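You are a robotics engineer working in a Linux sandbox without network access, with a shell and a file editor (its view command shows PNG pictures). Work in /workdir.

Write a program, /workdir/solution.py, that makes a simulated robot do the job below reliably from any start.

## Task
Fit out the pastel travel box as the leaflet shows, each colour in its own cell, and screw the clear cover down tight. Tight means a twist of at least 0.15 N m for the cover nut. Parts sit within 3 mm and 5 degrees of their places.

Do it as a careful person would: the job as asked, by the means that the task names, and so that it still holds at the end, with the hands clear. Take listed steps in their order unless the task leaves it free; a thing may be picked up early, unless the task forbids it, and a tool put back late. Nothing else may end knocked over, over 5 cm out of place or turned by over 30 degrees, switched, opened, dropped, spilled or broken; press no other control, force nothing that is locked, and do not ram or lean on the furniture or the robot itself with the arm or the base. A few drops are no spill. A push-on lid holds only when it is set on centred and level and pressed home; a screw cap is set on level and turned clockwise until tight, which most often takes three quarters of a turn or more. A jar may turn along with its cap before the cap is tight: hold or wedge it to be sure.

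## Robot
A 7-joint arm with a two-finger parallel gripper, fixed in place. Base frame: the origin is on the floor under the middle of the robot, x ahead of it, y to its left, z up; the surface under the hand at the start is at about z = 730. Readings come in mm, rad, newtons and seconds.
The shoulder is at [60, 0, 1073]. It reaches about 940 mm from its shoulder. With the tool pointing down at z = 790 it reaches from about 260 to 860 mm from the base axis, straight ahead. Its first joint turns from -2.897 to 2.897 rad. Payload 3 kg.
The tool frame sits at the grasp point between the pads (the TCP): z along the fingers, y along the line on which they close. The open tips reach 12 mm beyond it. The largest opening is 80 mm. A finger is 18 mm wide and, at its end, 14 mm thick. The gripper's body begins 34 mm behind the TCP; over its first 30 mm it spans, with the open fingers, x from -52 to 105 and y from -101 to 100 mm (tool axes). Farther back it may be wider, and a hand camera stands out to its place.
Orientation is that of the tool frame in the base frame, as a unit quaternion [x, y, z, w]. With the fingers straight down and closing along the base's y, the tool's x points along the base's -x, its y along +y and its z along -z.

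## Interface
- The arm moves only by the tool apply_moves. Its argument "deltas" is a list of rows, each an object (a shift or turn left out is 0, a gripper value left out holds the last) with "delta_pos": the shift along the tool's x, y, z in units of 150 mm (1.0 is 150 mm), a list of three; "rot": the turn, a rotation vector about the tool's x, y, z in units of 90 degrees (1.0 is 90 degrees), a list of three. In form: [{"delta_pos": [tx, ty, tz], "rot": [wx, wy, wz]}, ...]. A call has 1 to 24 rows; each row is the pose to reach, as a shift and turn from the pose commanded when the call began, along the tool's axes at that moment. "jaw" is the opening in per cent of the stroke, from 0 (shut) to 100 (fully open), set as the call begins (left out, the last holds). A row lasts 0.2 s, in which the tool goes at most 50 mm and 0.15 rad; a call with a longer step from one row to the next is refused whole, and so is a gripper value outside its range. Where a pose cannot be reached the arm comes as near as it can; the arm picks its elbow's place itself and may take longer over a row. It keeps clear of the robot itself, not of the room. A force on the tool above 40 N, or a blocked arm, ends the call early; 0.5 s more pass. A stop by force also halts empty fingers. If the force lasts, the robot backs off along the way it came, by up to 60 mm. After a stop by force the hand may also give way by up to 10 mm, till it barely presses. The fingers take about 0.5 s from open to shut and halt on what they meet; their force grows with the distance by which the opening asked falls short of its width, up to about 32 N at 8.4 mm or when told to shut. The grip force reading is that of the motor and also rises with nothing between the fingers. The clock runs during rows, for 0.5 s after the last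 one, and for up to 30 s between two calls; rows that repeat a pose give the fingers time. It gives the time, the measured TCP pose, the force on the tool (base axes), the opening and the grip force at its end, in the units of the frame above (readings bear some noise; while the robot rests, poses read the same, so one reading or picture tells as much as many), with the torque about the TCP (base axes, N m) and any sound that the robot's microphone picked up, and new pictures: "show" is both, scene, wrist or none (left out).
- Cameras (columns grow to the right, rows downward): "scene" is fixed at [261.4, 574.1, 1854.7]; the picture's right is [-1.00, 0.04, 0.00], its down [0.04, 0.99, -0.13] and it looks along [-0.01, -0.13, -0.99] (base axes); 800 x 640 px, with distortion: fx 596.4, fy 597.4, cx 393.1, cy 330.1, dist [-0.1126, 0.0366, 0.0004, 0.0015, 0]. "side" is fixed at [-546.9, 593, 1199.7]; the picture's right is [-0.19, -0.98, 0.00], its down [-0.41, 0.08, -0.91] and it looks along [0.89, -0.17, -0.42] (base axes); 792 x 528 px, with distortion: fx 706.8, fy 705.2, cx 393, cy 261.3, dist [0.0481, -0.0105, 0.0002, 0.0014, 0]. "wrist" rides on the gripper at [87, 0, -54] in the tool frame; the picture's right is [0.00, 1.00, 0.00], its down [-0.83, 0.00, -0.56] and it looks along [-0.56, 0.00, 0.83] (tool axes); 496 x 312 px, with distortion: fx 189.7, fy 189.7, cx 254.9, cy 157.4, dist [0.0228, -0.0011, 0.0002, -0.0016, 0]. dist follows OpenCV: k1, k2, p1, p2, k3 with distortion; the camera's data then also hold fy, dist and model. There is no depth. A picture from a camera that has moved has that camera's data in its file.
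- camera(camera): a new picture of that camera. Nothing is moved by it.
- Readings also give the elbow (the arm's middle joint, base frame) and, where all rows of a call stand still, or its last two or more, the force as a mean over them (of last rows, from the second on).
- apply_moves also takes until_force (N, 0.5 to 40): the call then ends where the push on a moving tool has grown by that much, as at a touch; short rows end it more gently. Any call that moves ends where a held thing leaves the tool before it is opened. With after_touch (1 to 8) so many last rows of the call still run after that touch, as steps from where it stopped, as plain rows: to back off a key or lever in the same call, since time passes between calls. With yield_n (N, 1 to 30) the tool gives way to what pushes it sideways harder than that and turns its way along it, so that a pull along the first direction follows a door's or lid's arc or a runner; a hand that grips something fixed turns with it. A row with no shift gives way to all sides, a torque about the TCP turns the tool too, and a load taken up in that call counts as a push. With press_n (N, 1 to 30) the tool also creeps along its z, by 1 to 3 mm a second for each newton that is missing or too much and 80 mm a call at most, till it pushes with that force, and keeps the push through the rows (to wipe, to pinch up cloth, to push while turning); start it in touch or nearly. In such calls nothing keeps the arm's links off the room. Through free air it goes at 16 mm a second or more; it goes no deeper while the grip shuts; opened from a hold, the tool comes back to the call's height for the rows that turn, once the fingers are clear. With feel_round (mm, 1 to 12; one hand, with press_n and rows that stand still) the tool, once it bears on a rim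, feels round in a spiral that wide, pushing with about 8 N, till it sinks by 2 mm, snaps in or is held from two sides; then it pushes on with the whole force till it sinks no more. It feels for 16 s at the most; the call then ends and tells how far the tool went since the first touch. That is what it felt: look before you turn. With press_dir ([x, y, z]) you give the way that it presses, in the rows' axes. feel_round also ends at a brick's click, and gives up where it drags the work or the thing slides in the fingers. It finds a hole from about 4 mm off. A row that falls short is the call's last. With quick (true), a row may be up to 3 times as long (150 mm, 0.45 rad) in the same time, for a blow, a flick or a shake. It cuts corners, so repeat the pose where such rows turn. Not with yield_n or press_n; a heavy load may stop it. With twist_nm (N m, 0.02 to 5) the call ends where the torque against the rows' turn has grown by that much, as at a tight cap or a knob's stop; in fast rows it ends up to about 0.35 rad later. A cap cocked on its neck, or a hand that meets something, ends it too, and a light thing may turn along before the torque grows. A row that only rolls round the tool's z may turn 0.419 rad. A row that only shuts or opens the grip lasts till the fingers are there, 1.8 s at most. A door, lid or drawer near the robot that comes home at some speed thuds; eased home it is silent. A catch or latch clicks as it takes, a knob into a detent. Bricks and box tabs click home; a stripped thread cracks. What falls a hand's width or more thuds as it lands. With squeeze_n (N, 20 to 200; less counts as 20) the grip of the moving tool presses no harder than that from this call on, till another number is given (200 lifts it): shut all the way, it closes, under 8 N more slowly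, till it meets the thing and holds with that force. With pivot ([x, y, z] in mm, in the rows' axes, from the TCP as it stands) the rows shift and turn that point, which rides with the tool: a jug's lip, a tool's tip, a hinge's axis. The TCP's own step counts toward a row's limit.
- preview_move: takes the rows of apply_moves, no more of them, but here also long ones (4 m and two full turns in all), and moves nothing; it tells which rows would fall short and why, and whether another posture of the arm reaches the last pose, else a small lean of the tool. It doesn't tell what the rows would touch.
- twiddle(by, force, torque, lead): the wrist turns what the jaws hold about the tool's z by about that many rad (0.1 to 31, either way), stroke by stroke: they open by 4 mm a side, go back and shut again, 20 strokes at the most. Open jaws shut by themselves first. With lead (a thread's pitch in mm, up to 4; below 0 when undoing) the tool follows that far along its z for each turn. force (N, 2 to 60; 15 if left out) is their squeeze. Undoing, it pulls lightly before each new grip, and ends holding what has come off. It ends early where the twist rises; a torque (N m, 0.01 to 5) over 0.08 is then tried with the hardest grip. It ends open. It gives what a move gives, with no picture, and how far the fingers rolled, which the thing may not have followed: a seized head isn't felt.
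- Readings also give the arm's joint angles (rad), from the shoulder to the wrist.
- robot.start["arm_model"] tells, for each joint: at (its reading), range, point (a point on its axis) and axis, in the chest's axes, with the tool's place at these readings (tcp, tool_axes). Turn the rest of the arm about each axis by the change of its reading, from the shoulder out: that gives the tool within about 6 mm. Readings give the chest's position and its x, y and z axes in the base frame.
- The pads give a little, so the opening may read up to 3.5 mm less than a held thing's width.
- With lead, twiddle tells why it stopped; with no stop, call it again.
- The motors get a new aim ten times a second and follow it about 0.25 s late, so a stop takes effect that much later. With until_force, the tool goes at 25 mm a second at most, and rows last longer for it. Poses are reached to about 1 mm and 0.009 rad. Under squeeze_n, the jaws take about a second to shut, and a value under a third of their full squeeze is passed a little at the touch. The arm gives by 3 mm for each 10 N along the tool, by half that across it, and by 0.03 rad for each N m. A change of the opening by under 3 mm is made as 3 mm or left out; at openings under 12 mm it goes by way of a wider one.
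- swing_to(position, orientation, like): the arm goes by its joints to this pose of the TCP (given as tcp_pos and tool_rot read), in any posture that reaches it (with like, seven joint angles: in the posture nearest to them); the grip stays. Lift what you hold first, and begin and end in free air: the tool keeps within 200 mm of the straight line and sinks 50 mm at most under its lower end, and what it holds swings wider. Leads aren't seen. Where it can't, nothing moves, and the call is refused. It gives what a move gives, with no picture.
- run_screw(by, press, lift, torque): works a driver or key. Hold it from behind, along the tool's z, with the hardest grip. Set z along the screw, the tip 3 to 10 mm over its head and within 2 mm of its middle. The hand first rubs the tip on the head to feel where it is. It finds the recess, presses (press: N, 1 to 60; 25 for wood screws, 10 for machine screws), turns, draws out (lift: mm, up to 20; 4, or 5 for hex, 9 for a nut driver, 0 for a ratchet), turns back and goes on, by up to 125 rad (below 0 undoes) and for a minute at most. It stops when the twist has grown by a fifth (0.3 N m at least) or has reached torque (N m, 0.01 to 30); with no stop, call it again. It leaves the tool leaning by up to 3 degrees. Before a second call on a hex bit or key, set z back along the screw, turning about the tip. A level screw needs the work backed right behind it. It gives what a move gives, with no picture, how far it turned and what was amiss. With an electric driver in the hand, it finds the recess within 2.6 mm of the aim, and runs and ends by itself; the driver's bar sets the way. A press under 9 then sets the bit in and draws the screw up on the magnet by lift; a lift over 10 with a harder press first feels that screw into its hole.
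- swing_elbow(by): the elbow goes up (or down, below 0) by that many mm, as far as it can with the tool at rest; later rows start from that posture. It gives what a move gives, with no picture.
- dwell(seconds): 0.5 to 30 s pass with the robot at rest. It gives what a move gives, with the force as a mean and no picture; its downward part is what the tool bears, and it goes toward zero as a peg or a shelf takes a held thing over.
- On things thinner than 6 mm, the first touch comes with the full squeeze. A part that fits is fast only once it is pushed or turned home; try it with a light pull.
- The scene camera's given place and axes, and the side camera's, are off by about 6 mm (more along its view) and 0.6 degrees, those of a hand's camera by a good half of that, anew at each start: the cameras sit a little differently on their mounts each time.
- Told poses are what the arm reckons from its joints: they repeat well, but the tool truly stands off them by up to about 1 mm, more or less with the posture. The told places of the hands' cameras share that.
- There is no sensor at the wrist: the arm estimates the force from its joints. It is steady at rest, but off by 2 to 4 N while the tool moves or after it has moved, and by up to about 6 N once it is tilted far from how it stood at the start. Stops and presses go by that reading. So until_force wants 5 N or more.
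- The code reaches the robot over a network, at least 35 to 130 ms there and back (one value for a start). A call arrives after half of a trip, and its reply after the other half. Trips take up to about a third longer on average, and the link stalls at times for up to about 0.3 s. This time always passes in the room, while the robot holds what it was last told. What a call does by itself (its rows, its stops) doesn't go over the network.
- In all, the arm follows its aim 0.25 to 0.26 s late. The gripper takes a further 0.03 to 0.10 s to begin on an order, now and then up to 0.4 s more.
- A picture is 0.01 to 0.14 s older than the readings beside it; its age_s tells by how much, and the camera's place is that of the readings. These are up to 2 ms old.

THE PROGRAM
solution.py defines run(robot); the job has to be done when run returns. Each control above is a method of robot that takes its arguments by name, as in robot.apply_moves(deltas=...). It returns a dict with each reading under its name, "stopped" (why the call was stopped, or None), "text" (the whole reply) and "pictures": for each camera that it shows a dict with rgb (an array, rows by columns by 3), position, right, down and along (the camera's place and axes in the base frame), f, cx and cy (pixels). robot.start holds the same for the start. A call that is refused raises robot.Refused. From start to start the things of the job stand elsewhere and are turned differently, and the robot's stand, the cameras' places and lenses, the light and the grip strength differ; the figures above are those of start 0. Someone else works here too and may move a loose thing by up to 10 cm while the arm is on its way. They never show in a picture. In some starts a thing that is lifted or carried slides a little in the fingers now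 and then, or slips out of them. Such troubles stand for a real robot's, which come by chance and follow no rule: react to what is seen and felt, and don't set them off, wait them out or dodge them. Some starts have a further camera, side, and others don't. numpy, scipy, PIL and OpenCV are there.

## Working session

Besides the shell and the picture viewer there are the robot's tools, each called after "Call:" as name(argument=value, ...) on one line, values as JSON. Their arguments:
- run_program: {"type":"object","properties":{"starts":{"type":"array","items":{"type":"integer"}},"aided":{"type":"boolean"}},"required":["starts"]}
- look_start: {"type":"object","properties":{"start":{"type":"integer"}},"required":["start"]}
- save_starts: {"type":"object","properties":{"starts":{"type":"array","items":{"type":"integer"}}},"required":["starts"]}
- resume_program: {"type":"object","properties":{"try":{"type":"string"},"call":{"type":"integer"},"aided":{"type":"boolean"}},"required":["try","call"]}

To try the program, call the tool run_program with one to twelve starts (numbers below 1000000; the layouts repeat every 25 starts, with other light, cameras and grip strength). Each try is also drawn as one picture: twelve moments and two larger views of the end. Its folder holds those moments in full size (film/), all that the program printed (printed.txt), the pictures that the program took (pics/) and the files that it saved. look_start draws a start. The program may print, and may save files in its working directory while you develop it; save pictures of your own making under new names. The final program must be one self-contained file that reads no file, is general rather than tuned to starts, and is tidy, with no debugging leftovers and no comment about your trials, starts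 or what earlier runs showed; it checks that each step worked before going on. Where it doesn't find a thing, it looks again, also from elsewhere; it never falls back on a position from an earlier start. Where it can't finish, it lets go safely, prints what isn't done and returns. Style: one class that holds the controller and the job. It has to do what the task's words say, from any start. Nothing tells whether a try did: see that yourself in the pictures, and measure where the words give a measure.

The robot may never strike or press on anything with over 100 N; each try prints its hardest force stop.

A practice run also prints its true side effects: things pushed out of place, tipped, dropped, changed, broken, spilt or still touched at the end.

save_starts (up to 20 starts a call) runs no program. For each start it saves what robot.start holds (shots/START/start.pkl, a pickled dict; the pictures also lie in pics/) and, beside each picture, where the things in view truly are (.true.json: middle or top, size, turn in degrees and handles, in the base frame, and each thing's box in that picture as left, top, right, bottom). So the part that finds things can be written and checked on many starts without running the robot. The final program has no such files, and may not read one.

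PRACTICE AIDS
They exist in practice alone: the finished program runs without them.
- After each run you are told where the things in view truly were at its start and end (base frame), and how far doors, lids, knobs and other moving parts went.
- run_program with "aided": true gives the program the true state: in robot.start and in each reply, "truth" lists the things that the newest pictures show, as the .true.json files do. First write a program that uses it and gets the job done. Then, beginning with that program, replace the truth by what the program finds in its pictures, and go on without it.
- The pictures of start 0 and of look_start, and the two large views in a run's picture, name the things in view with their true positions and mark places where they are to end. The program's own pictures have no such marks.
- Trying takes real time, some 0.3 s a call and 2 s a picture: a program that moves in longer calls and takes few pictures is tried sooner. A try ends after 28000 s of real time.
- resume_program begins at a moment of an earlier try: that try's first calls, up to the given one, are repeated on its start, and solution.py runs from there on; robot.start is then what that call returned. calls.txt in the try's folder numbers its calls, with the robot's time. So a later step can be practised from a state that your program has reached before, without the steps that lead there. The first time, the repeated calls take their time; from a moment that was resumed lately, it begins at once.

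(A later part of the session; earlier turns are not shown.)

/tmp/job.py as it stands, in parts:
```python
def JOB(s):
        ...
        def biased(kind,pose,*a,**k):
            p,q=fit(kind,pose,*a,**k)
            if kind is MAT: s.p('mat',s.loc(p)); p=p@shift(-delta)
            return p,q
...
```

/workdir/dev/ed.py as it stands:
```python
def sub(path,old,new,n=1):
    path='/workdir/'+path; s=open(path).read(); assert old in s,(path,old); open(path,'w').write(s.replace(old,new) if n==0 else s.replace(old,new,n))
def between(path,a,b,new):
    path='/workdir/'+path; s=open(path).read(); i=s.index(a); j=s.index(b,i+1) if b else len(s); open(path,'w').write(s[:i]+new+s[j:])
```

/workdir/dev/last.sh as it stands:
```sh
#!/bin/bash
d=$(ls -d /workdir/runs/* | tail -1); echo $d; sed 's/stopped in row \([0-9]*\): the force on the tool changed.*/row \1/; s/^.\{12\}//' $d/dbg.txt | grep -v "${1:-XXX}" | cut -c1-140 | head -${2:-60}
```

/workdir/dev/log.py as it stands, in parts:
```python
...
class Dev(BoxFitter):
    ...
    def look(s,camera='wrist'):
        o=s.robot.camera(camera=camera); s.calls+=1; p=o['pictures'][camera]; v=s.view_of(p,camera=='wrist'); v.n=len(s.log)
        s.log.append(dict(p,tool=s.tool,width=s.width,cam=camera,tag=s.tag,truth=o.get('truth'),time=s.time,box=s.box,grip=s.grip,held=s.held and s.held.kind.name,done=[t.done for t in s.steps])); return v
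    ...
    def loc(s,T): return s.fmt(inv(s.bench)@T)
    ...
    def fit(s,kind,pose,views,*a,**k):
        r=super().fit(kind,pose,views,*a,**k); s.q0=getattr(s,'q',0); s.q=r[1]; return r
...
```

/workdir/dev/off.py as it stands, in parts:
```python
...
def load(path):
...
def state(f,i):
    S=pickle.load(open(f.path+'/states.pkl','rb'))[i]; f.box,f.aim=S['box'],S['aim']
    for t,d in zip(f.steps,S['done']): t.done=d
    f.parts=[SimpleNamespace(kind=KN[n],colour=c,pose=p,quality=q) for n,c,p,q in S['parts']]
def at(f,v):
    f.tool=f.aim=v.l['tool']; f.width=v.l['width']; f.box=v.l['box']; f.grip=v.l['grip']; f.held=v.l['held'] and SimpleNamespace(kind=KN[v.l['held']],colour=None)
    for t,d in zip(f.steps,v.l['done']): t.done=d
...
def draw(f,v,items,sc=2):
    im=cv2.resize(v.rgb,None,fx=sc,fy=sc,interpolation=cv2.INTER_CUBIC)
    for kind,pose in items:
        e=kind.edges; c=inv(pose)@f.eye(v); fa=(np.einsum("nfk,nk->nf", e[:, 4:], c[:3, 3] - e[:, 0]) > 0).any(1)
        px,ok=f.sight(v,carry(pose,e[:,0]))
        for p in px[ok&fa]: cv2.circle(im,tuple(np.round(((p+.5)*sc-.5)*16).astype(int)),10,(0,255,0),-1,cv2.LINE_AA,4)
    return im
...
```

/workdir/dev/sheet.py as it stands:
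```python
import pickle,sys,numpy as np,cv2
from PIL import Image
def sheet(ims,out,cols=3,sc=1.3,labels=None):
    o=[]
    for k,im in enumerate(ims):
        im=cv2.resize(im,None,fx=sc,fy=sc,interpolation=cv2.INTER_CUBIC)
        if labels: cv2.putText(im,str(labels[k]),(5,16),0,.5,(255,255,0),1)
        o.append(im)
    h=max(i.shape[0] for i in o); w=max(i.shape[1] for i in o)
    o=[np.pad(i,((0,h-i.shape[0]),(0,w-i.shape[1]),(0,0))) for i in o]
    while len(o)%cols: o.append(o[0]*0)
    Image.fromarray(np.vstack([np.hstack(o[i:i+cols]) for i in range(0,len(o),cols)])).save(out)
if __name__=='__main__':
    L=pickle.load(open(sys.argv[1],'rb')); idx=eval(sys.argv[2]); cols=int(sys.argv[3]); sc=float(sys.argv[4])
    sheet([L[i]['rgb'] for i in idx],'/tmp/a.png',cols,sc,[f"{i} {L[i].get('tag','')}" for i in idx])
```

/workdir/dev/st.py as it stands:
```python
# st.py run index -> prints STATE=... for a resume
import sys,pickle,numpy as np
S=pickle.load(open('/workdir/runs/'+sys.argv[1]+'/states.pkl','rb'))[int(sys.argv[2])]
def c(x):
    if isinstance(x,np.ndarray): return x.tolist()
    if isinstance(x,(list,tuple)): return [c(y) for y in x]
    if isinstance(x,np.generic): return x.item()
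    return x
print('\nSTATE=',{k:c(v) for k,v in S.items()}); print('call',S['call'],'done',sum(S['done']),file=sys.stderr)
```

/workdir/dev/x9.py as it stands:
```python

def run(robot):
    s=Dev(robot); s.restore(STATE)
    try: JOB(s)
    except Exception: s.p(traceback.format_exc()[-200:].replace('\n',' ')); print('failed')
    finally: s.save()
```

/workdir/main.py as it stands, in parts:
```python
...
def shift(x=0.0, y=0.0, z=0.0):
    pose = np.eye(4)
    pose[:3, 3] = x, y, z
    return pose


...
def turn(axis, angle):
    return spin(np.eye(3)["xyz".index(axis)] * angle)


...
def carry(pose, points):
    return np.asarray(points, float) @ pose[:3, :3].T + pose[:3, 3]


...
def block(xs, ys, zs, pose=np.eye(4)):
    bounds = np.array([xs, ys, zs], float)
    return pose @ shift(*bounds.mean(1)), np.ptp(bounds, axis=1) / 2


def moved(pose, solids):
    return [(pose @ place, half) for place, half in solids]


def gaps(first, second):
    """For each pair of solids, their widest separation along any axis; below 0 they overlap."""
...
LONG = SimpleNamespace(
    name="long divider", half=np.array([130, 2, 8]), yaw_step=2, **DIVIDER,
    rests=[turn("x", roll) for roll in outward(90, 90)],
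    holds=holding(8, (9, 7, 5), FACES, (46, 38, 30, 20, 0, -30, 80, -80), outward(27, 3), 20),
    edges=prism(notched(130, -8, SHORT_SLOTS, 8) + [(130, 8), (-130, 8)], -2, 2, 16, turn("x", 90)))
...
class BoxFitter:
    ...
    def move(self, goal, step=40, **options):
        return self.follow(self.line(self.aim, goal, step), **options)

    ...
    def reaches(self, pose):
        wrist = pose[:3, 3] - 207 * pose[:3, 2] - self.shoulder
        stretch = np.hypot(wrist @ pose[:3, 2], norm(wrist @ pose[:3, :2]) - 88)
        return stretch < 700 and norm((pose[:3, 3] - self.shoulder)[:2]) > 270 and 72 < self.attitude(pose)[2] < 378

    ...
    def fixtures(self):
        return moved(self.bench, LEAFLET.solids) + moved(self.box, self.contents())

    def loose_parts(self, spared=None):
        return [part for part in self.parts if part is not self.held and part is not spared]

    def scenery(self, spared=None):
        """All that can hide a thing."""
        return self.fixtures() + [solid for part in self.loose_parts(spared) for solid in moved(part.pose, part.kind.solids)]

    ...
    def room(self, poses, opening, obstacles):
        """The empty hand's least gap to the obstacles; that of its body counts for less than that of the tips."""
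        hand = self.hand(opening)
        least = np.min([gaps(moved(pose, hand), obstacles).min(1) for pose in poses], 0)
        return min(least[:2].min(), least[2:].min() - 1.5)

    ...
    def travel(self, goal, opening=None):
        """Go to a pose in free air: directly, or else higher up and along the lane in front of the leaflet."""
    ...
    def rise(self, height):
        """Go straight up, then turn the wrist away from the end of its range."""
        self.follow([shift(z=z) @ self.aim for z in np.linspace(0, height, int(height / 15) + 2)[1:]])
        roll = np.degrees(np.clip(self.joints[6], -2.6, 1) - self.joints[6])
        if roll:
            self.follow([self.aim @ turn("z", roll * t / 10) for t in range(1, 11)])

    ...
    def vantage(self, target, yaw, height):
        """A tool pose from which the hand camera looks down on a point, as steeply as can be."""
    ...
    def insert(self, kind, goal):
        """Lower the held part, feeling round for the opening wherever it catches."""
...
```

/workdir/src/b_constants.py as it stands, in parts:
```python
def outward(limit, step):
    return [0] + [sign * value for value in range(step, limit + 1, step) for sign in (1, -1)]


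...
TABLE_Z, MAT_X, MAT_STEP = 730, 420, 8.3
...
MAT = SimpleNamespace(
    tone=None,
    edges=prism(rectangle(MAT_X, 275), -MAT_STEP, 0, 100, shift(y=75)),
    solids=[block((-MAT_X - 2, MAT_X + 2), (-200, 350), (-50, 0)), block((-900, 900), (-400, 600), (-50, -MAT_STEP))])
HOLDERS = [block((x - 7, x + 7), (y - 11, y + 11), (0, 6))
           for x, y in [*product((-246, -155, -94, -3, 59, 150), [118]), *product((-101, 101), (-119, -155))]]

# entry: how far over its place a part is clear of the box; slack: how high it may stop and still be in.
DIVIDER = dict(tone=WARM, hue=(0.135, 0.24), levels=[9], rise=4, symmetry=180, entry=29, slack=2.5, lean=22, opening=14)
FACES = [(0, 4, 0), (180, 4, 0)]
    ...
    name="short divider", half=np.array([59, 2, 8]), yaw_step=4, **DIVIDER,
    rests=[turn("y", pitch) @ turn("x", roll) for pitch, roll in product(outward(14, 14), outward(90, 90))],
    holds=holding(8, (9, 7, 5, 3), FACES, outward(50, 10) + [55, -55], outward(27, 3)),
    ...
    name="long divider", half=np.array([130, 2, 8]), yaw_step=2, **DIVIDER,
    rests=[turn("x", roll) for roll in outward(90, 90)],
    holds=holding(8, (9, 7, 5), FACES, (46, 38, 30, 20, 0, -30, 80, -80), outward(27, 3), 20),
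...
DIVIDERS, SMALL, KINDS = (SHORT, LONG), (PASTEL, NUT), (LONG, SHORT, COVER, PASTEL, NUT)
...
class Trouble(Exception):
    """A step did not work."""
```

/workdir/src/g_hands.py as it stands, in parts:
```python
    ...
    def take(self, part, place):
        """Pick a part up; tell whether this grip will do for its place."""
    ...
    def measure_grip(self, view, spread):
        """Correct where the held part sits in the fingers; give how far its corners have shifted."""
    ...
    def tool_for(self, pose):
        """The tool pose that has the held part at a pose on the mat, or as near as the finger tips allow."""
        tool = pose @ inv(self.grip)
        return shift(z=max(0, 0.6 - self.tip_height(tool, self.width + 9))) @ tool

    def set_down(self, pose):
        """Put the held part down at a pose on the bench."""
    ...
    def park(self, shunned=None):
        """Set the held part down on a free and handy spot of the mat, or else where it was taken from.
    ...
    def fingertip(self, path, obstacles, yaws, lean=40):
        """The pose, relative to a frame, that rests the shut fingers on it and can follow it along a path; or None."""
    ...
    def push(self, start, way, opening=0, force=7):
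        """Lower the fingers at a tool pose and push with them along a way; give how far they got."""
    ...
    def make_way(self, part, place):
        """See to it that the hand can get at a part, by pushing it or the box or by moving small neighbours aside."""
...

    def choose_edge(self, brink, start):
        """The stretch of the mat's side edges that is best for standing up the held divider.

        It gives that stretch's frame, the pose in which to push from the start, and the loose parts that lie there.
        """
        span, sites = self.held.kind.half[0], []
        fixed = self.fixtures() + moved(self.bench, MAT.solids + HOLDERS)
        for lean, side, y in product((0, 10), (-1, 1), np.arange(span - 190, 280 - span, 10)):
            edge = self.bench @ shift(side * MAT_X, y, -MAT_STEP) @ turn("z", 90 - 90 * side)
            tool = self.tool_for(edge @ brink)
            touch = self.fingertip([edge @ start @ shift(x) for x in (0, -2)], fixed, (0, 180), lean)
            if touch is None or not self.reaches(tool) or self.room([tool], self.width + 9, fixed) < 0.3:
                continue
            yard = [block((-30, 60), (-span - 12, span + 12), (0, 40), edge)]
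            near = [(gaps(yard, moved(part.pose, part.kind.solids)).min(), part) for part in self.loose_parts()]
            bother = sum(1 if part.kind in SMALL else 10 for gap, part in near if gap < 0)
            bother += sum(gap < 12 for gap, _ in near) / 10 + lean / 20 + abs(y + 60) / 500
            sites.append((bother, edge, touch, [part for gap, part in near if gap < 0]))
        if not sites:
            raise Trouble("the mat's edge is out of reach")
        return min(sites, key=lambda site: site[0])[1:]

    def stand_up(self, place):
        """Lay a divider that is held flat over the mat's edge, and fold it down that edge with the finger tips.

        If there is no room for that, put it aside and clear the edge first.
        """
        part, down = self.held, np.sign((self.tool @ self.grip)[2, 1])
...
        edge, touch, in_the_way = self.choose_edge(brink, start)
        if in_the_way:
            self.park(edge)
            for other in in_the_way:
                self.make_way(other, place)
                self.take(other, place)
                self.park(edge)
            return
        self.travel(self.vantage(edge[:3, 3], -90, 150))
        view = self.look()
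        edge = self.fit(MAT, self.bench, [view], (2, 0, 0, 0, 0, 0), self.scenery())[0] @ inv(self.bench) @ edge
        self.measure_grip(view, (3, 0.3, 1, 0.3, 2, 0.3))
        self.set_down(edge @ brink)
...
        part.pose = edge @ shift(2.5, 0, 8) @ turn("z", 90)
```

```bash
cd /workdir && python - <<'E'
import sys; sys.path.insert(0,'dev')
from ed import *
sub('src/g_hands.py','''        brink, start = shift(-0.7, 0, MAT_STEP + 2) @ turn("z", -90 * down) @ turn("x", 90 * down), shift(14.7, 0, 1.6)
        edge, touch, in_the_way = self.choose_edge(brink, start)
''','''        brink = shift(-0.5, 0, MAT_STEP + 2) @ turn("z", -90 * down) @ turn("x", 90 * down)
        edge, touch, in_the_way = self.choose_edge(brink)
''')
sub('src/g_hands.py','''        self.push(edge @ start @ touch, -4 * edge[:3, 0])
''','''        self.travel(edge @ shift(z=25) @ FOLD[0] @ touch, opening=0)
        for frame in FOLD:
            self.move(edge @ frame @ touch, 1.5, until_force=7)
        self.move(edge @ shift(x=4) @ FOLD[-2] @ touch, 3)
        self.rise(35)
''')
sub('src/g_hands.py','''def choose_edge(self, brink, start):''','''def choose_edge(self, brink):''')
sub('src/g_hands.py','''the pose in which to push from the start, and''','''the pose in which the fingers fold it, and''')
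sub('src/g_hands.py','''[edge @ start @ shift(x) for x in (0, -2)]''','''[edge @ frame for frame in FOLD[:-1]]''')
sub('src/b_constants.py','''
# entry: how far''','''# The finger tips' way down a side edge of the mat, from the foot of that edge.
FOLD = [shift(x, 0, z) for x, z in ((14, 13), (17.5, 7.5), (17.5, 1.6), (11, 1.6))]

# entry: how far''')
E
dev/mk.sh dev/log.py /tmp/state.py /tmp/job.py dev/x9.py; python -c "import solution"; python - <<'E'
import sys; sys.path.insert(0,'/workdir/dev')
from off import *
f,V=load('062_start112'); state(f,0) if False else None
v=V[27]; at(f,v); f.parts=[]
for d in (0,1.5,-1.5):
    p,q=f.fit(MAT,f.bench@shift(d),[v],(2,0,0,0,0,0),f.fixtures()); print(loc(f,p),q)
cv2.imwrite('/tmp/a.png',sheet([draw(f,V[i],[(MAT,f.bench)]) for i in (27,73,74,75)],2)[...,::-1]) if False else None
ims=[draw(f,V[i],[(MAT,f.bench)],1.5) for i in (27,73)]+[cv2.resize(V[i].rgb,None,fx=1.5,fy=1.5) for i in (81,84)]
cv2.imwrite('/tmp/a.png',np.vstack([np.hstack(ims[:2]),np.hstack(ims[2:])])[...,::-1])
E
```

```text
[-0.0 0.0 0.0 | 0.0 p0.0 r0.0] 0
[1.5 0.0 0.0 | 0.0 p0.0 r0.0] 0
[-1.5 0.0 0.0 | 0.0 p0.0 r0.0] 0
```

View /tmp/a.png

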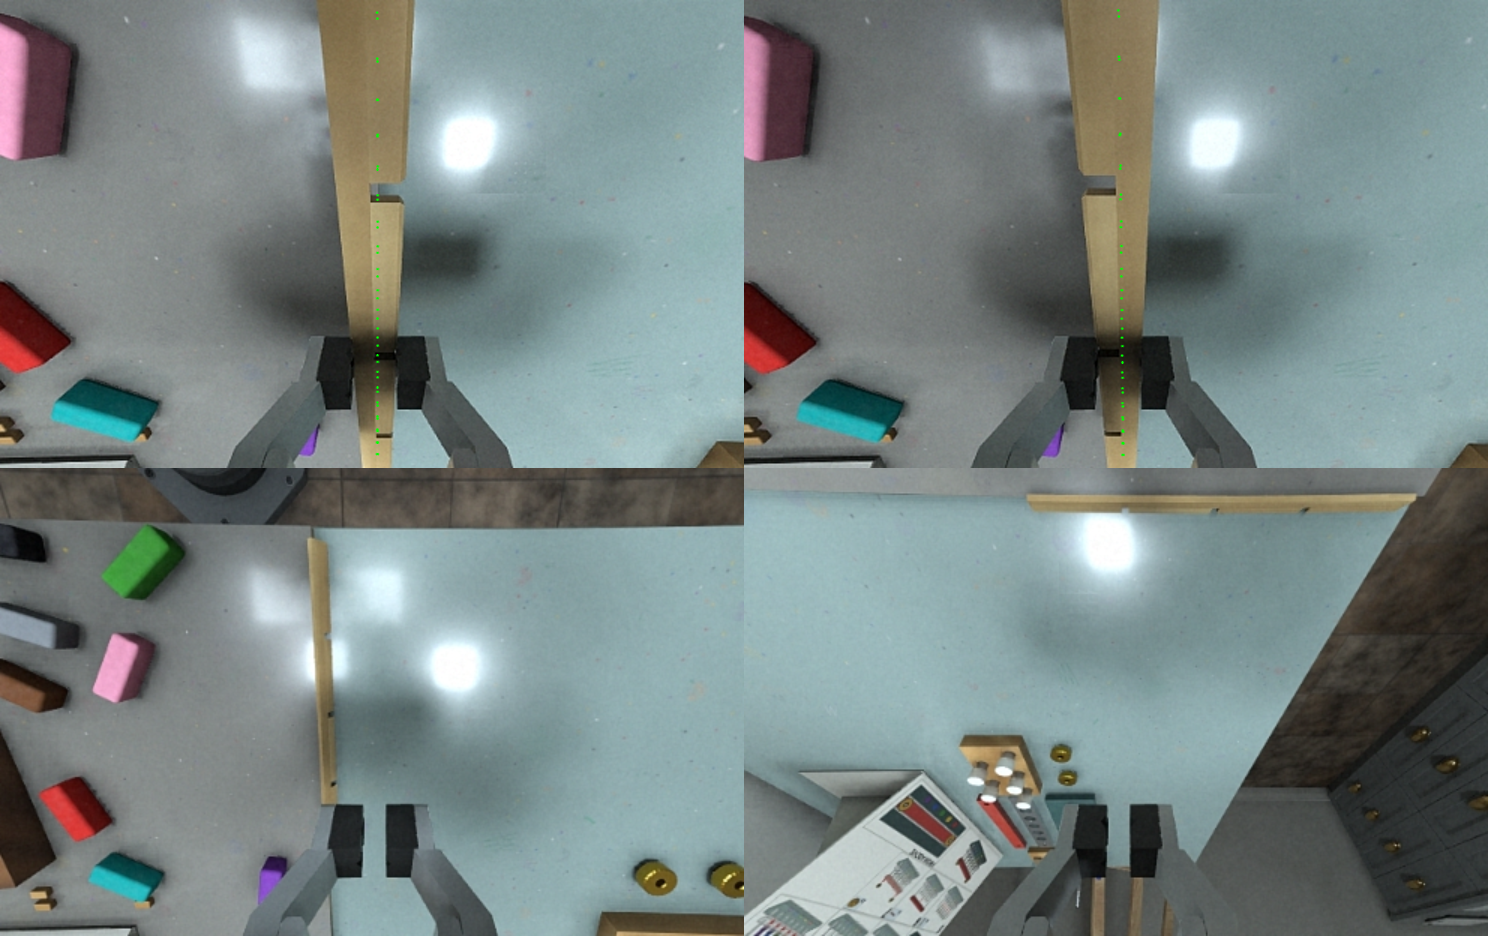

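```bash
cd /workdir && python - <<'E'
import sys; sys.path.insert(0,'dev')
from ed import *
sub('src/g_hands.py','''        self.travel(self.vantage(edge[:3, 3], -90, 150))
        view = self.look()
''','''        self.travel(self.vantage(carry(edge, (55, 0, 0)), -90, 150))
        view = self.look()
''')
sub('src/b_constants.py','''product(outward(14, 14), outward(90, 90))]''','''product(outward(14, 14), outward(90, 45))]''')
sub('src/b_constants.py','''for roll in outward(90, 90)]''','''for roll in outward(90, 45)]''')
E
sed -i "s/if kind is MAT: s.p('mat',s.loc(p));/if kind is MAT: s.p('mat',s.loc(p),round(q,2));/" /tmp/job.py
dev/mk.sh dev/log.py /tmp/state.py /tmp/job.py dev/x9.py; python -c "import solution"
```

```text
(no output)
```

Call:
resume_program(try="058_start112", call=456)

```text
start 112: the program ran to its end; ended at 1334 s after 285 calls; force stops 0; side effects: none; picture: runs/063_start112/film.png
truly, at the start (base frame, mm): pastel travel box middle [465.0, 422.0, 764.0], turned -45.0 degrees; short divider middle [400.0, 763.0, 747.0], turned -95.0 degrees; short divider middle [521.0, 547.0, 747.0], turned -45.0 degrees; short divider middle [629.0, 439.0, 747.0], turned -45.0 degrees; long divider middle [392.0, 265.0, 747.0], turned 123.0 degrees; long divider middle [387.0, 345.0, 747.0], turned -45.0 degrees; jumbo pastel middle [268.0, 414.0, 748.0], turned -48.0 degrees; jumbo pastel middle [130.0, 794.0, 739.0], turned -49.0 degrees; jumbo pastel middle [333.0, 595.0, 748.0], turned -113.0 degrees; jumbo pastel middle [204.0, 555.0, 748.0], turned 15.0 degrees; jumbo pastel middle [134.0, 525.0, 748.0], turned 176.0 degrees; jumbo pastel middle [363.0, 663.0, 748.0], turned 104.0 degrees; jumbo pastel middle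 [212.0, 730.0, 748.0], turned -129.0 degrees; jumbo pastel middle [281.0, 762.0, 748.0], turned -144.0 degrees; jumbo pastel middle [49.0, 710.0, 739.0], turned -176.0 degrees; jumbo pastel middle [229.0, 820.0, 739.0], turned -123.0 degrees
truly, at the end (base frame, mm): pastel travel box middle [478.0, 445.0, 764.0], turned -40.0 degrees; short divider middle [533.0, 413.0, 755.0], turned -130.0 degrees; short divider middle [434.0, 494.0, 755.0], turned 50.0 degrees; short divider middle [484.0, 454.0, 755.0], turned 50.0 degrees; long divider middle [125.0, 692.0, 732.0], turned 45.0 degrees; long divider middle [496.0, 468.0, 755.0], turned -40.0 degrees; jumbo pastel middle [268.0, 414.0, 748.0], turned -48.0 degrees; jumbo pastel middle [352.0, 337.0, 748.0], turned -49.0 degrees; jumbo pastel middle [333.0, 595.0, 748.0], turned -113.0 degrees; jumbo pastel middle [204.0, 555.0, 748.0], turned 15.0 degrees; jumbo pastel middle [134.0, 525.0, 748.0], turned 176.0 degrees; jumbo pastel middle [363.0, 663.0, 748.0], turned 104.0 degrees; jumbo pastel middle [493.0, 223.0, 748.0], turned -159.0 degrees; jumbo pastel middle [281.0, 762.0, 748.0], turned -144.0 degrees; jumbo pastel middle [395.0, 294.0, 748.0], turned -145.0 degrees; jumbo pastel middle [225.0, 493.0, 748.0], turned -63.0 degrees
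```

```bash
cd /workdir && dev/last.sh 'box \[\|^ *[0-9. ]* [a-z]* 0\.\|locate\|  take\|  push \|no grasp\|drag\|set down' 150 | cut -c1-130
```

```text
/workdir/runs/063_start112
   regain 0 [0.4 0.3 0.0 | 0.1 p0.0 r0.0]
   survey 16 to pic 24
       long divider 0.62 [-0.8 -98.0 2.4 | 0.3 p-0.0 r-85.6]
   mat [0.6 0.0 0.0 | -0.0 p0.0 r0.0] 0.64
   grip 27 [-0.9 -0.8 10.1 | -0.1 p-0.0 r89.9] 0.67 0.66 1.9
   STOP [-417.6 -49.1 13.0 | -95.3 p0.0 r0.3] F [-1.  -1.1  0.4] w 15.1 row 5
   STOP [-435.3 -46.3 10.3 | -5.0 p-0.2 r0.1] F [-1.   0.2  0.4] w 0.0 row 4
   STOP [-433.4 -46.3 10.5 | -5.0 p-0.2 r0.1] F [-0.3 -0.1 -0.9] w 0.0 row 6
   RESULT 0 [-419.3 -60.9 -0.4 | -90.2 p0.0 r0.0]
   pushed 30.5
   refound [-442.4 -59.9 -6.2 | 90.0 p0.1 r-89.5]
   STOP [-438.5 -48.2 8.3 | -5.0 p0.0 r0.1] F [-0.3 -0.4  1.4] w 0.0 row 8
   mat [0.7 0.0 0.0 | -0.0 p0.0 r0.0] 0.65
   grip 33 [0.0 -0.5 10.8 | 179.9 p-0.0 r90.0] 0.7 0.7 0.7
   STOP [-416.9 -48.3 13.6 | 84.8 p0.1 r0.1] F [-0.2  0.2  1.3] w 15.1 row 5
   STOP [-435.7 -46.0 10.6 | -5.0 p0.2 r0.3] F [-1.3  0.1 -0.4] w 0.0 row 4
   STOP [-433.9 -46.3 11.0 | -5.0 p0.1 r0.2] F [-1.8  0.1 -1. ] w 0.0 row 5
   RESULT 0 [-420.2 -60.1 -0.3 | -90.2 p0.0 r0.0]
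   pushed 30.1
   refound [-434.3 -60.2 -6.3 | 90.0 p0.0 r90.0]
   STOP [-430.5 -48.7 8.2 | -5.2 p0.0 r0.1] F [ 0.3 -0.1 -0.4] w 0.0 row 8
   mat [0.5 0.0 0.0 | -0.0 p0.0 r0.0] 0.67
   grip 39 [0.3 -0.8 10.5 | 180.0 p0.1 r-89.9] 0.67 0.64 1.1
   STOP [-435.8 -46.2 9.9 | -5.3 p0.0 r-0.3] F [-1.5  0.8  1.5] w 0.0 row 4
   RESULT 1 [-421.8 -60.4 -0.3 | -90.3 p-0.6 r0.7]
   pushed 29.9
   refound [-431.3 -59.4 -6.3 | 89.8 p0.0 r-90.0]
   STOP [-434.0 -48.3 9.9 | -5.4 p-9.9 r0.1] F [-1.  -0.3  1.1] w 0.0 row 7
   mat [0.6 0.0 0.0 | -0.0 p0.0 r0.0] 0.62
   grip 45 [-0.1 -0.4 10.6 | -179.9 p-0.0 r90.0] 0.69 0.69 0.7
   STOP [-415.6 -48.0 13.5 | 85.0 p0.1 r0.0] F [0.  0.9 0.1] w 15.1 row 5
   STOP [-433.3 -46.1 8.7 | -4.9 p0.1 r0.2] F [-0.5 -0.7 -1. ] w 0.0 row 4
   STOP [-431.0 -46.4 8.1 | -4.9 p-0.3 r-0.0] F [-1.2 -0.6 -1.1] w 0.0 row 5
   RESULT -1 [-422.4 -59.2 -0.3 | -90.2 p-0.0 r0.0]
   pushed 29.7
   refound [-431.5 -59.1 -6.4 | 89.8 p-0.0 r-90.0]
   STOP [-434.0 -47.5 9.4 | -5.3 p-9.9 r0.0] F [-1.9 -0.7  1.1] w 0.0 row 8
   mat [0.4 0.0 0.0 | -0.0 p0.0 r0.0] 0.63
   grip 51 [-0.3 -0.1 10.7 | -179.9 p-0.1 r90.0] 0.7 0.7 0.7
   STOP [-419.1 -47.4 13.5 | 84.8 p-0.1 r-0.0] F [-0.2 -0.3 -0.1] w 15.1 row 5
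   STOP [-434.6 -46.4 8.2 | -4.9 p-0.1 r-0.2] F [-1.7  0.4 -0.7] w 0.0 row 5
   settle [-424.1 -20.6 104.7 | -90.0 p10.0 r0.0] [ 0.1  0.3 -3.6] [-0.3 -0.2 -0.1] [ 1.6  0.9 -0.3  1.3  0.4  1.2  0.4]
   RESULT 2 [-419.3 -59.6 -0.4 | -90.2 p0.0 r0.0]
   pushed 30.1
   refound [-435.3 -59.4 -6.3 | 89.8 p0.0 r-90.0]
   STOP [-431.1 -48.4 8.0 | -5.3 p0.0 r-0.3] F [ 0.5 -0.5 -0.3] w 0.0 row 8
   mat [0.7 0.0 0.0 | -0.0 p0.0 r0.0] 0.66
   grip 57 [0.3 -0.4 11.1 | -180.0 p-0.1 r90.0] 0.7 0.69 0.6
   STOP [-415.0 -48.3 14.0 | 85.0 p0.2 r0.2] F [-1.6 -0.3 -0.7] w 15.1 row 5
   STOP [-431.1 -47.2 6.0 | -5.0 p-0.5 r0.1] F [-1.8  1.6 -1.1] w 0.0 row 5
   RESULT -1.6 [-421.9 -59.9 -0.3 | -90.3 p-0.0 r0.0]
   pushed 29.6
   refound [-431.4 -59.6 -6.4 | 89.8 p-0.0 r-90.0]
```

```bash
cd /workdir && python - <<'E'
import sys; sys.path.insert(0,'/workdir/dev')
from off import *
f,V=load('063_start112')
ims=[]
for i in (28,34,40,46,52,58):
    v=V[i]; at(f,v); f.parts=[]
    R=[f.fit(LONG,f.bench@shift(-423,-60,-1)@turn('z',yaw)@turn('x',r),[v],(3,3,3,6,1,1),f.fixtures()) for yaw in (90,-90) for r in (-135,-90,-45,0,45,90,135,180)]
    R.sort(key=lambda r:-r[1]); print(i,[(loc(f,p),round(q,2)) for p,q in R[:2]])
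    ims.append(cv2.resize(v.rgb[:,180:330],None,fx=2,fy=2,interpolation=cv2.INTER_CUBIC))
cv2.imwrite('/tmp/a.png',np.hstack(ims)[...,::-1])
E
```

```text
28 [('[-423.0 -60.2 -0.8 | 89.8 p-0.0 r29.5]', np.float64(0.66)), ('[-423.0 -60.2 -0.8 | -90.2 p0.0 r-29.5]', np.float64(0.66))]
34 [('[-424.6 -60.3 -1.0 | -90.3 p0.1 r-38.9]', np.float64(0.6)), ('[-424.6 -60.3 -1.0 | 89.7 p-0.1 r38.9]', np.float64(0.6))]
40 [('[-421.8 -59.7 -0.3 | 89.7 p0.2 r-0.7]', np.float64(0.75)), ('[-421.8 -59.7 -0.3 | -90.3 p-0.2 r0.7]', np.float64(0.75))]
46 [('[-422.4 -59.5 -0.4 | 89.8 p0.2 r-0.1]', np.float64(0.75)), ('[-422.4 -59.5 -0.4 | -90.2 p-0.2 r0.1]', np.float64(0.75))]
52 [('[-419.2 -60.1 -1.0 | 89.7 p0.0 r1.5]', np.float64(0.64)), ('[-422.1 -59.6 -0.7 | -90.3 p-0.1 r-23.2]', np.float64(0.62))]
58 [('[-421.9 -60.0 -0.5 | -90.3 p-0.1 r-0.0]', np.float64(0.75)), ('[-421.9 -60.0 -0.5 | 89.7 p0.1 r0.0]', np.float64(0.75))]
```

View /tmp/a.png

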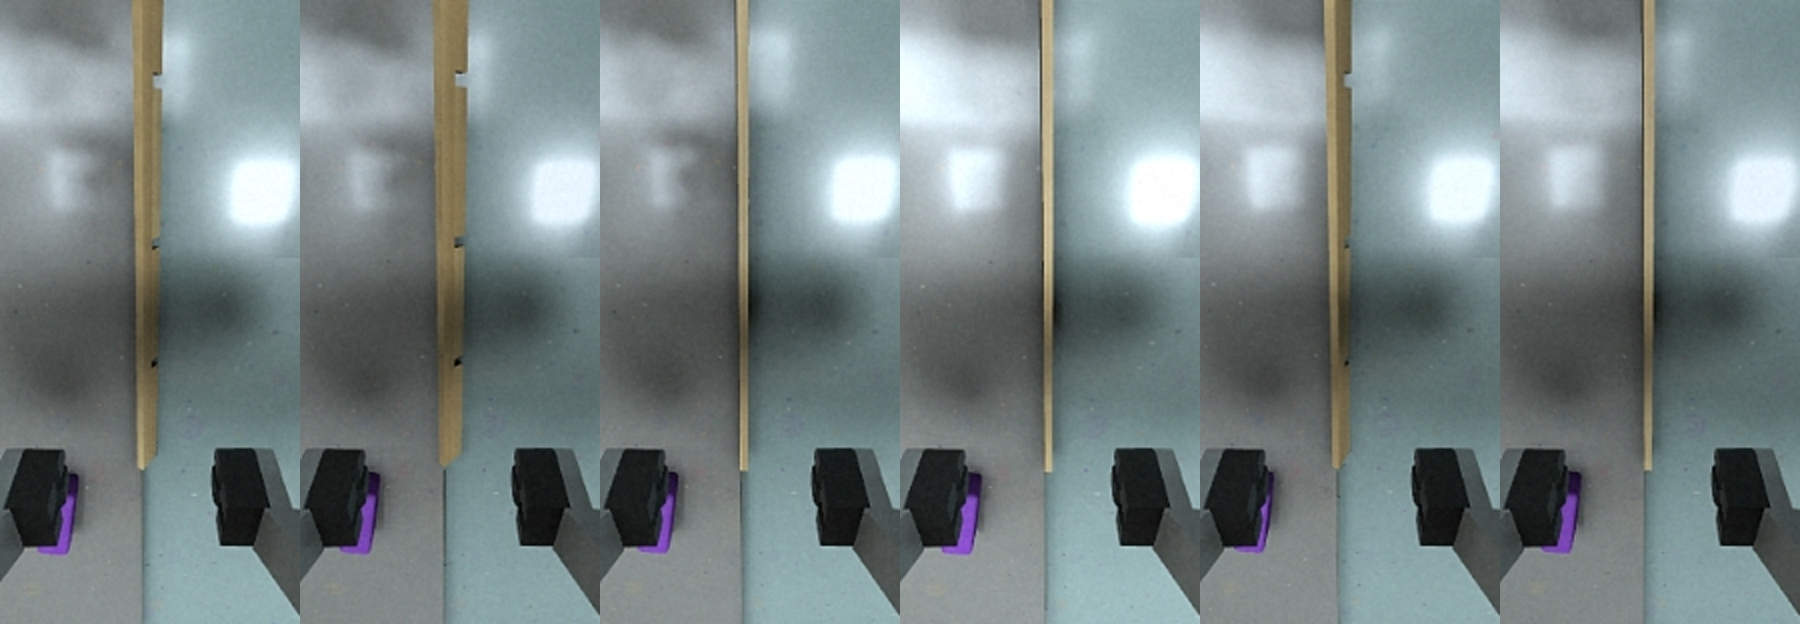

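```bash
cd /workdir && python - <<'E'
import sys; sys.path.insert(0,'dev')
from ed import *
between('src/g_hands.py','    def choose_edge',None,'''    def choose_edge(self, brink, path):
        """The stretch of the mat's side edges that is best for standing up the held divider.

        It gives that stretch's frame, the fingers' pose along their path, and the loose parts that lie there.
        """
        span, sites = self.held.kind.half[0], []
        fixed = self.fixtures() + moved(self.bench, MAT.solids + HOLDERS)
        for lean, side, y in product((0, 10), (-1, 1), np.arange(span - 190, 280 - span, 10)):
            edge = self.bench @ shift(side * MAT_X, y, -MAT_STEP) @ turn("z", 90 - 90 * side)
            tool = self.tool_for(edge @ brink)
            touch = self.fingertip([edge @ frame for frame in path], fixed, (0, 180), lean)
            if touch is None or not self.reaches(tool) or self.room([tool], self.width + 9, fixed) < 0.3:
                continue
            yard = [block((-30, 60), (-span - 12, span + 12), (0, 40), edge)]
            near = [(gaps(yard, moved(part.pose, part.kind.solids)).min(), part) for part in self.loose_parts()]
            bother = sum(1 if part.kind in SMALL else 10 for gap, part in near if gap < 0)
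            bother += sum(gap < 12 for gap, _ in near) / 10 + lean / 20 + abs(y + 60) / 500
            sites.append((bother, edge, touch, [part for gap, part in near if gap < 0]))
        if not sites:
            raise Trouble("the mat's edge is out of reach")
        return min(sites, key=lambda site: site[0])[1:]

    def stand_up(self, place):
        """Lay a divider that is held flat half over the mat's edge, tip it down, and push it upright against that edge.

        If there is no room for that, put it aside and clear the edge first.
        """
        part, down = self.held, np.sign((self.tool @ self.grip)[2, 1])
        brink = shift(-0.5, 0, MAT_STEP + 2) @ turn("z", -90 * down) @ turn("x", 90 * down)
        over, tipped, beside = path = shift(14, 0, 13), shift(17.5, 0, 7), shift(33, 0, 1.6)
        edge, touch, in_the_way = self.choose_edge(brink, path)
        if in_the_way:
            self.park(edge)
            for other in in_the_way:
                self.make_way(other, place)
                self.take(other, place)
                self.park(edge)
            return
        self.travel(self.vantage(carry(edge, (55, 0, 0)), -90, 150))
        view = self.look()
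        edge = self.fit(MAT, self.bench, [view], (2, 0, 0, 0, 0, 0), self.scenery())[0] @ inv(self.bench) @ edge
        self.measure_grip(view, (3, 0.3, 1, 0.3, 2, 0.3))
        self.set_down(edge @ brink)
        self.travel(shift(z=25) @ edge @ over @ touch, opening=0)
        for frame in (over, tipped):
            self.move(edge @ frame @ touch, 1.5, until_force=6)
        self.rise(30)
        self.push(edge @ beside @ touch, -33 * edge[:3, 0])
        part.pose = edge @ shift(2.5, 0, 8) @ turn("z", 90)

''')
between('src/b_constants.py',"# The finger tips' way","\n# entry: how far",'')
E
sed -n 44,52p src/b_constants.py; head -c 200 src/h_job.py
dev/mk.sh dev/log.py /tmp/state.py /tmp/job.py dev/x9.py; python -c "import solution"
```

```text
    tone=None,
    edges=prism(rectangle(MAT_X, 275), -MAT_STEP, 0, 100, shift(y=75)),
    solids=[block((-MAT_X - 2, MAT_X + 2), (-200, 350), (-50, 0)), block((-900, 900), (-400, 600), (-50, -MAT_STEP))])
HOLDERS = [block((x - 7, x + 7), (y - 11, y + 11), (0, 6))
           for x, y in [*product((-246, -155, -94, -3, 59, 150), [118]), *product((-101, 101), (-119, -155))]]

# entry: how far over its place a part is clear of the box; slack: how high it may stop and still be in.
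DIVIDER = dict(tone=WARM, hue=(0.135, 0.24), levels=[9], rise=4, symmetry=180, entry=29, slack=2.5, lean=22, opening=14)
FACES = [(0, 4, 0), (180, 4, 0)]
    # ---- the job ----

    def present(self, step):
        """Bring the held part just over its place; give the tool pose that seats it."""
        def goal():
            pose = self.seat(step.kin
```

Call:
resume_program(try="058_start112", call=456)

```text
start 112: the program ran to its end; ended at 1368 s after 295 calls; force stops 0; side effects: none; picture: runs/064_start112/film.png
truly, at the start (base frame, mm): pastel travel box middle [465.0, 422.0, 764.0], turned -45.0 degrees; short divider middle [400.0, 763.0, 747.0], turned -95.0 degrees; short divider middle [521.0, 547.0, 747.0], turned -45.0 degrees; short divider middle [629.0, 439.0, 747.0], turned -45.0 degrees; long divider middle [392.0, 265.0, 747.0], turned 123.0 degrees; long divider middle [387.0, 345.0, 747.0], turned -45.0 degrees; jumbo pastel middle [268.0, 414.0, 748.0], turned -48.0 degrees; jumbo pastel middle [130.0, 794.0, 739.0], turned -49.0 degrees; jumbo pastel middle [333.0, 595.0, 748.0], turned -113.0 degrees; jumbo pastel middle [204.0, 555.0, 748.0], turned 15.0 degrees; jumbo pastel middle [134.0, 525.0, 748.0], turned 176.0 degrees; jumbo pastel middle [363.0, 663.0, 748.0], turned 104.0 degrees; jumbo pastel middle [212.0, 730.0, 748.0], turned -129.0 degrees; jumbo pastel middle [281.0, 762.0, 748.0], turned -144.0 degrees; jumbo pastel middle [49.0, 710.0, 739.0], turned -176.0 degrees; jumbo pastel middle [229.0, 820.0, 739.0], turned -123.0 degrees
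truly, at the end (base frame, mm): pastel travel box middle [478.0, 445.0, 764.0], turned -40.0 degrees; short divider middle [533.0, 413.0, 755.0], turned -130.0 degrees; short divider middle [434.0, 494.0, 755.0], turned 50.0 degrees; short divider middle [484.0, 453.0, 755.0], turned 50.0 degrees; long divider middle [125.0, 692.0, 732.0], turned -135.0 degrees; long divider middle [496.0, 468.0, 755.0], turned -40.0 degrees; jumbo pastel middle [268.0, 413.0, 748.0], turned -48.0 degrees; jumbo pastel middle [352.0, 337.0, 748.0], turned -49.0 degrees; jumbo pastel middle [333.0, 595.0, 748.0], turned -113.0 degrees; jumbo pastel middle [204.0, 555.0, 748.0], turned 15.0 degrees; jumbo pastel middle [134.0, 525.0, 748.0], turned 176.0 degrees; jumbo pastel middle [364.0, 663.0, 748.0], turned 104.0 degrees; jumbo pastel middle [493.0, 223.0, 748.0], turned -159.0 degrees; jumbo pastel middle [281.0, 762.0, 748.0], turned -144.0 degrees; jumbo pastel middle [395.0, 294.0, 748.0], turned -145.0 degrees; jumbo pastel middle [225.0, 492.0, 748.0], turned -63.0 degrees
```

```bash
cd /workdir && dev/last.sh 'box \[\|^ *[0-9. ]* [a-z]* 0\.\|locate\|  take\|  push \|no grasp\|drag\|set down\|STOP\|grip\|mat' 150 | cut -c1-130
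```

```text
/workdir/runs/064_start112
   regain 0 [0.4 0.3 0.0 | 0.1 p0.0 r0.0]
   survey 16 to pic 24
       long divider 0.59 [-0.7 -98.0 2.6 | 0.3 p-0.3 r-86.4]
   pushed 18.9
   RESULT 0 [-422.1 -59.7 -0.3 | -90.2 p-0.0 r0.0]
   pushed 30.2
   refound [-431.5 -59.5 -6.3 | 89.8 p0.0 r-90.0]
   pushed 18.9
   RESULT 0 [-422.0 -59.2 -0.2 | -90.3 p-0.0 r0.0]
   pushed 29.6
   refound [-431.7 -59.6 -6.4 | 89.7 p0.0 r-90.0]
   pushed 20.0
   RESULT 1 [-421.9 -60.3 0.1 | -90.3 p-0.7 r0.9]
   pushed 29.9
   refound [-431.8 -58.5 -6.3 | 89.6 p0.1 r-90.0]
   pushed 17.8
   RESULT -1 [-422.2 -59.4 -0.3 | -90.2 p-0.0 r-0.0]
   pushed 29.7
   refound [-431.2 -59.5 -6.3 | 89.8 p0.0 r-90.0]
   pushed 20.7
   RESULT 2 [-421.9 -60.0 0.0 | -90.3 p-0.2 r0.9]
   pushed 30.0
   refound [-431.3 -59.5 -6.3 | 89.8 p0.0 r-90.0]
   pushed 17.5
   RESULT -1.6 [-422.0 -59.4 -0.2 | -90.2 p-0.0 r0.0]
   pushed 29.8
   refound [-431.5 -59.1 -6.3 | 89.8 p0.1 r-90.0]
```

```bash
cd /workdir && grep -n '== \|TROUBLE' runs/055_start104/dbg.txt | head -12; head -c 300 runs/056*/calls.txt | head -2; wc -l runs/056*/calls.txt; for r in 86 109 122 98; do echo "## $r"; awk '/== [0-9]/{n++} /== [0-9]|TROUBLE|DROP|FAULT|drop/{print n-1, substr($0,1,130)}' runs/055_start$r/dbg.txt | tail -16; done
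```

```text
24:  69   87.4  == 0 short divider real 244
40:  95  156.7  == 1 short divider real 334
45: 104  196.4    TROUBLE the way was cut short (stopped in row 12: the held thing left the tool; the commanded pose is now the measured one)
46: 104  196.4  == recover
70: 160  276.0  == 1 short divider real 667
99: 228  465.7    TROUBLE there is no good grip on the short divider
100: 228  465.7  == recover
124: 280  530.5  == 1 short divider real 1056
155: 350  705.0    TROUBLE there is no good grip on the short divider
156: 350  705.0  == recover
180: 403  778.4  == 1 short divider real 1509
210: 473  994.9    TROUBLE there is no good grip on the short divider
1 0.8 s apply_moves
2 1.6 s apply_moves
234 runs/056_start104/calls.txt
## 86
1   97  163.0  == 1 short divider real 371
2  124  235.2  == 2 short divider real 546
3  161  311.5  == 3 long divider real 683
4  191  346.7  == 4 long divider real 718
4  200  358.7    FAULT drop [-0.2 -57.3 92.6 | -0.3 p0.0 r0.0]
4  202  360.9    TROUBLE dropped
5  254  432.5  == 4 long divider real 855
5  263  470.4    TROUBLE the way was cut short (stopped in row 1: the held thing left the tool; the commanded pose is now the measur
6  316  538.1  == 4 long divider real 964
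6  388  741.4    TROUBLE the hand cannot get at the long divider
7  440  813.0  == 4 long divider real 1459
7  510 1077.9    TROUBLE the hand cannot get at the long divider
8  562 1149.6  == 4 long divider real 2199
8  632 1383.0    TROUBLE the hand cannot get at the long divider
9  684 1454.7  == 4 long divider real 2674
9  754 1690.0    TROUBLE the hand cannot get at the long divider
## 109
18  696 1126.2  == 14 grey real 1709
19  715 1170.1  == 15 brown real 1737
20  734 1194.5  == 16 black real 1758
21  785 1262.9  == 17 cover real 1843
21  794 1277.6    FAULT drop [147.7 -1.0 104.8 | 133.5 p-0.1 r-0.1]
21  796 1280.0    TROUBLE dropped
22  850 1349.8  == 17 cover real 1978
22  850 1349.8    TROUBLE the cover is not to be seen
23  903 1434.6  == 17 cover real 2081
23  903 1434.6    TROUBLE the cover is not to be seen
24  957 1518.1  == 17 cover real 2204
24  957 1518.1    TROUBLE the cover is not to be seen
25 1012 1606.5  == 17 cover real 2332
25 1012 1606.5    TROUBLE the cover is not to be seen
26 1068 1695.0  == 17 cover real 2433
26 1068 1695.0    TROUBLE the cover is not to be seen
## 122
19  665  978.8  == 15 brown real 1439
20  667 1003.5  == 16 black real 1449
21  720 1069.7  == 17 cover real 1530
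22  739 1093.5  == 18 nut real 1549
22  749 1110.4    FAULT drop [170.1 11.6 114.0 | -0.0 p-0.0 r-0.1]
22  751 1112.7    TROUBLE dropped
23  803 1171.2  == 18 nut real 1741
23  813 1220.1    TROUBLE the fingers met something on their way to the nut
24  866 1280.3  == 18 nut real 1946
24  882 1352.0    TROUBLE the nut is not where it was
25  936 1414.9  == 18 nut real 2163
25 1012 1650.2    TROUBLE there is no good grip on the nut
26 1065 1712.8  == 18 nut real 2611
26 1075 1760.3    TROUBLE the fingers met something on their way to the nut
27 1128 1820.9  == 18 nut real 2768
27 1144 1892.4    TROUBLE the nut is not where it was
## 98
18  610  930.4  == 15 brown real 1285
19  629  955.7  == 16 black real 1306
20  673 1009.6  == 17 cover real 1382
21  692 1037.1  == 18 nut real 1404
21  701 1052.3    FAULT drop [163.7 4.2 114.3 | 27.6 p0.2 r-0.2]
21  703 1054.7    TROUBLE dropped
22  757 1120.2  == 18 nut real 1608
22  773 1191.4    TROUBLE the nut is not where it was
23  826 1255.0  == 18 nut real 1903
23  856 1374.5    TROUBLE the nut is not where it was
24  908 1436.7  == 18 nut real 2203
24  969 1645.6    TROUBLE the nut is not where it was
25 1024 1709.8  == 18 nut real 2614
25 1101 1979.9    TROUBLE there is no good grip on the nut
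26 1153 2041.9  == 18 nut real 3027
26 1200 2201.8    TROUBLE the nut is not where it was
```

```bash
cd /workdir && python dev/st.py 055_start104 2 > /tmp/state.py; echo "IDX=1; DELTAS=(0,0,1.2,-1.2)" >> /tmp/state.py; dev/mk.sh dev/log.py /tmp/state.py /tmp/job.py dev/x9.py; python -c "import solution"; cat dev/fault.py
```

```text
class Faulty(Dev):
    def __init__(s,robot):
        super().__init__(robot)
        r=s.rng=np.random.default_rng(int(robot.start['pictures']['scene']['rgb'].sum()))
        s.faults={int(r.integers(0,5)):'drop', int(r.integers(5,9)):'part', int(r.integers(9,13)):'box', int(r.integers(13,17)):'drop', 17:r.choice(['drop','none']), int(r.integers(18,20)):'drop'}
    def idx(s,step): return [t is step for t in s.steps].index(True)
    def install(s,step):
        k=s.faults.get(s.idx(step)); a=s.rng.uniform(0,2*np.pi); d=s.rng.uniform(20,90)
        if k in('part','box'):
            del s.faults[s.idx(step)]; s.p('FAULT',k,round(d))
            if k=='part': p=s.choose(step); p.pose=shift(d*np.cos(a),d*np.sin(a))@p.pose@turn('z',s.rng.uniform(-30,30))
            else: s.box=s.box@shift(d*np.cos(a),.6*d*np.sin(a))@turn('z',s.rng.uniform(-10,10))
        super().install(step)
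    def present(s,step):
        if s.faults.get(s.idx(step))=='drop':
            del s.faults[s.idx(step)]
            goal=shift(z=step.kind.entry+50)@s.seat(step.kind,s.grip,step.place)
            line=s.line(shift(z=max(0,goal[2,3]-s.aim[2,3]-10))@s.aim,goal,10)
            near=[p for p in line if (abs(carry(inv(s.box),p[:3,3])[:2])<(175,85)).all()] if s.rng.random()<.6 else line
            s.travel(near[s.rng.integers(len(near))]); s.p('FAULT drop',s.inb(s.tool@s.grip))
            s.set_jaws(s.width+8); s.set_jaws(0); raise Trouble('dropped')
        return super().present(step)
def run(robot):
    s=Faulty(robot)
    try: s.work()
    except Exception: s.p(traceback.format_exc()); raise
    finally: s.save(); print('done',sum(t.done for t in s.steps),'real',round(time.time()-s.t0))call 160 done 1
```

Call:
resume_program(try="055_start104", call=160)

```text
start 104: the program ran to its end; ended at 929 s after 312 calls; force stops 1, the hardest at 40 N; side effects: none; picture: runs/065_start104/film.png
truly, at the start (base frame, mm): pastel travel box middle [493.0, -323.0, 764.0], turned -135.0 degrees; short divider middle [917.0, -109.0, 738.0], turned 124.0 degrees; short divider middle [617.0, -380.0, 747.0], turned -135.0 degrees; short divider middle [510.0, -487.0, 747.0], turned -135.0 degrees; long divider middle [390.0, -221.0, 747.0], turned -135.0 degrees; long divider middle [416.0, -246.0, 747.0], turned -135.0 degrees; jumbo pastel middle [861.0, 78.0, 739.0], turned 76.0 degrees; jumbo pastel middle [692.0, -61.0, 748.0], turned 57.0 degrees; jumbo pastel middle [611.0, -130.0, 748.0], turned -8.0 degrees; jumbo pastel middle [697.0, 63.0, 748.0], turned -46.0 degrees; jumbo pastel middle [635.0, 8.0, 748.0], turned 18.0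 degrees; jumbo pastel middle [812.0, -269.0, 748.0], turned -39.0 degrees; jumbo pastel middle [579.0, -67.0, 748.0], turned -45.0 degrees; jumbo pastel middle [723.0, -244.0, 748.0], turned -33.0 degrees; jumbo pastel middle [541.0, -111.0, 748.0], turned -108.0 degrees; jumbo pastel middle [846.0, -185.0, 748.0], turned -100.0 degrees
truly, at the end (base frame, mm): pastel travel box middle [493.0, -323.0, 764.0], turned -135.0 degrees; short divider middle [917.0, -109.0, 738.0], turned 124.0 degrees; short divider middle [545.0, -285.0, 755.0], turned -45.0 degrees; short divider middle [788.0, -12.0, 732.0], turned 135.0 degrees; long divider middle [390.0, -221.0, 747.0], turned -135.0 degrees; long divider middle [416.0, -246.0, 747.0], turned -135.0 degrees; jumbo pastel middle [224.0, -591.0, 748.0], turned -45.0 degrees; jumbo pastel middle [296.0, -381.0, 748.0], turned 117.0 degrees; jumbo pastel middle [611.0, -130.0, 748.0], turned -8.0 degrees; jumbo pastel middle [508.0, -82.0, 748.0], turned -106.0 degrees; jumbo pastel middle [126.0, -492.0, 748.0], turned -43.0 degrees; jumbo pastel middle [812.0, -269.0, 748.0], turned -39.0 degrees; jumbo pastel middle [579.0, -67.0, 748.0], turned -45.0 degrees; jumbo pastel middle [723.0, -244.0, 748.0], turned -33.0 degrees; jumbo pastel middle [541.0, -111.0, 748.0], turned -108.0 degrees; jumbo pastel middle [704.0, -195.0, 748.0], turned -131.0 degrees
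```

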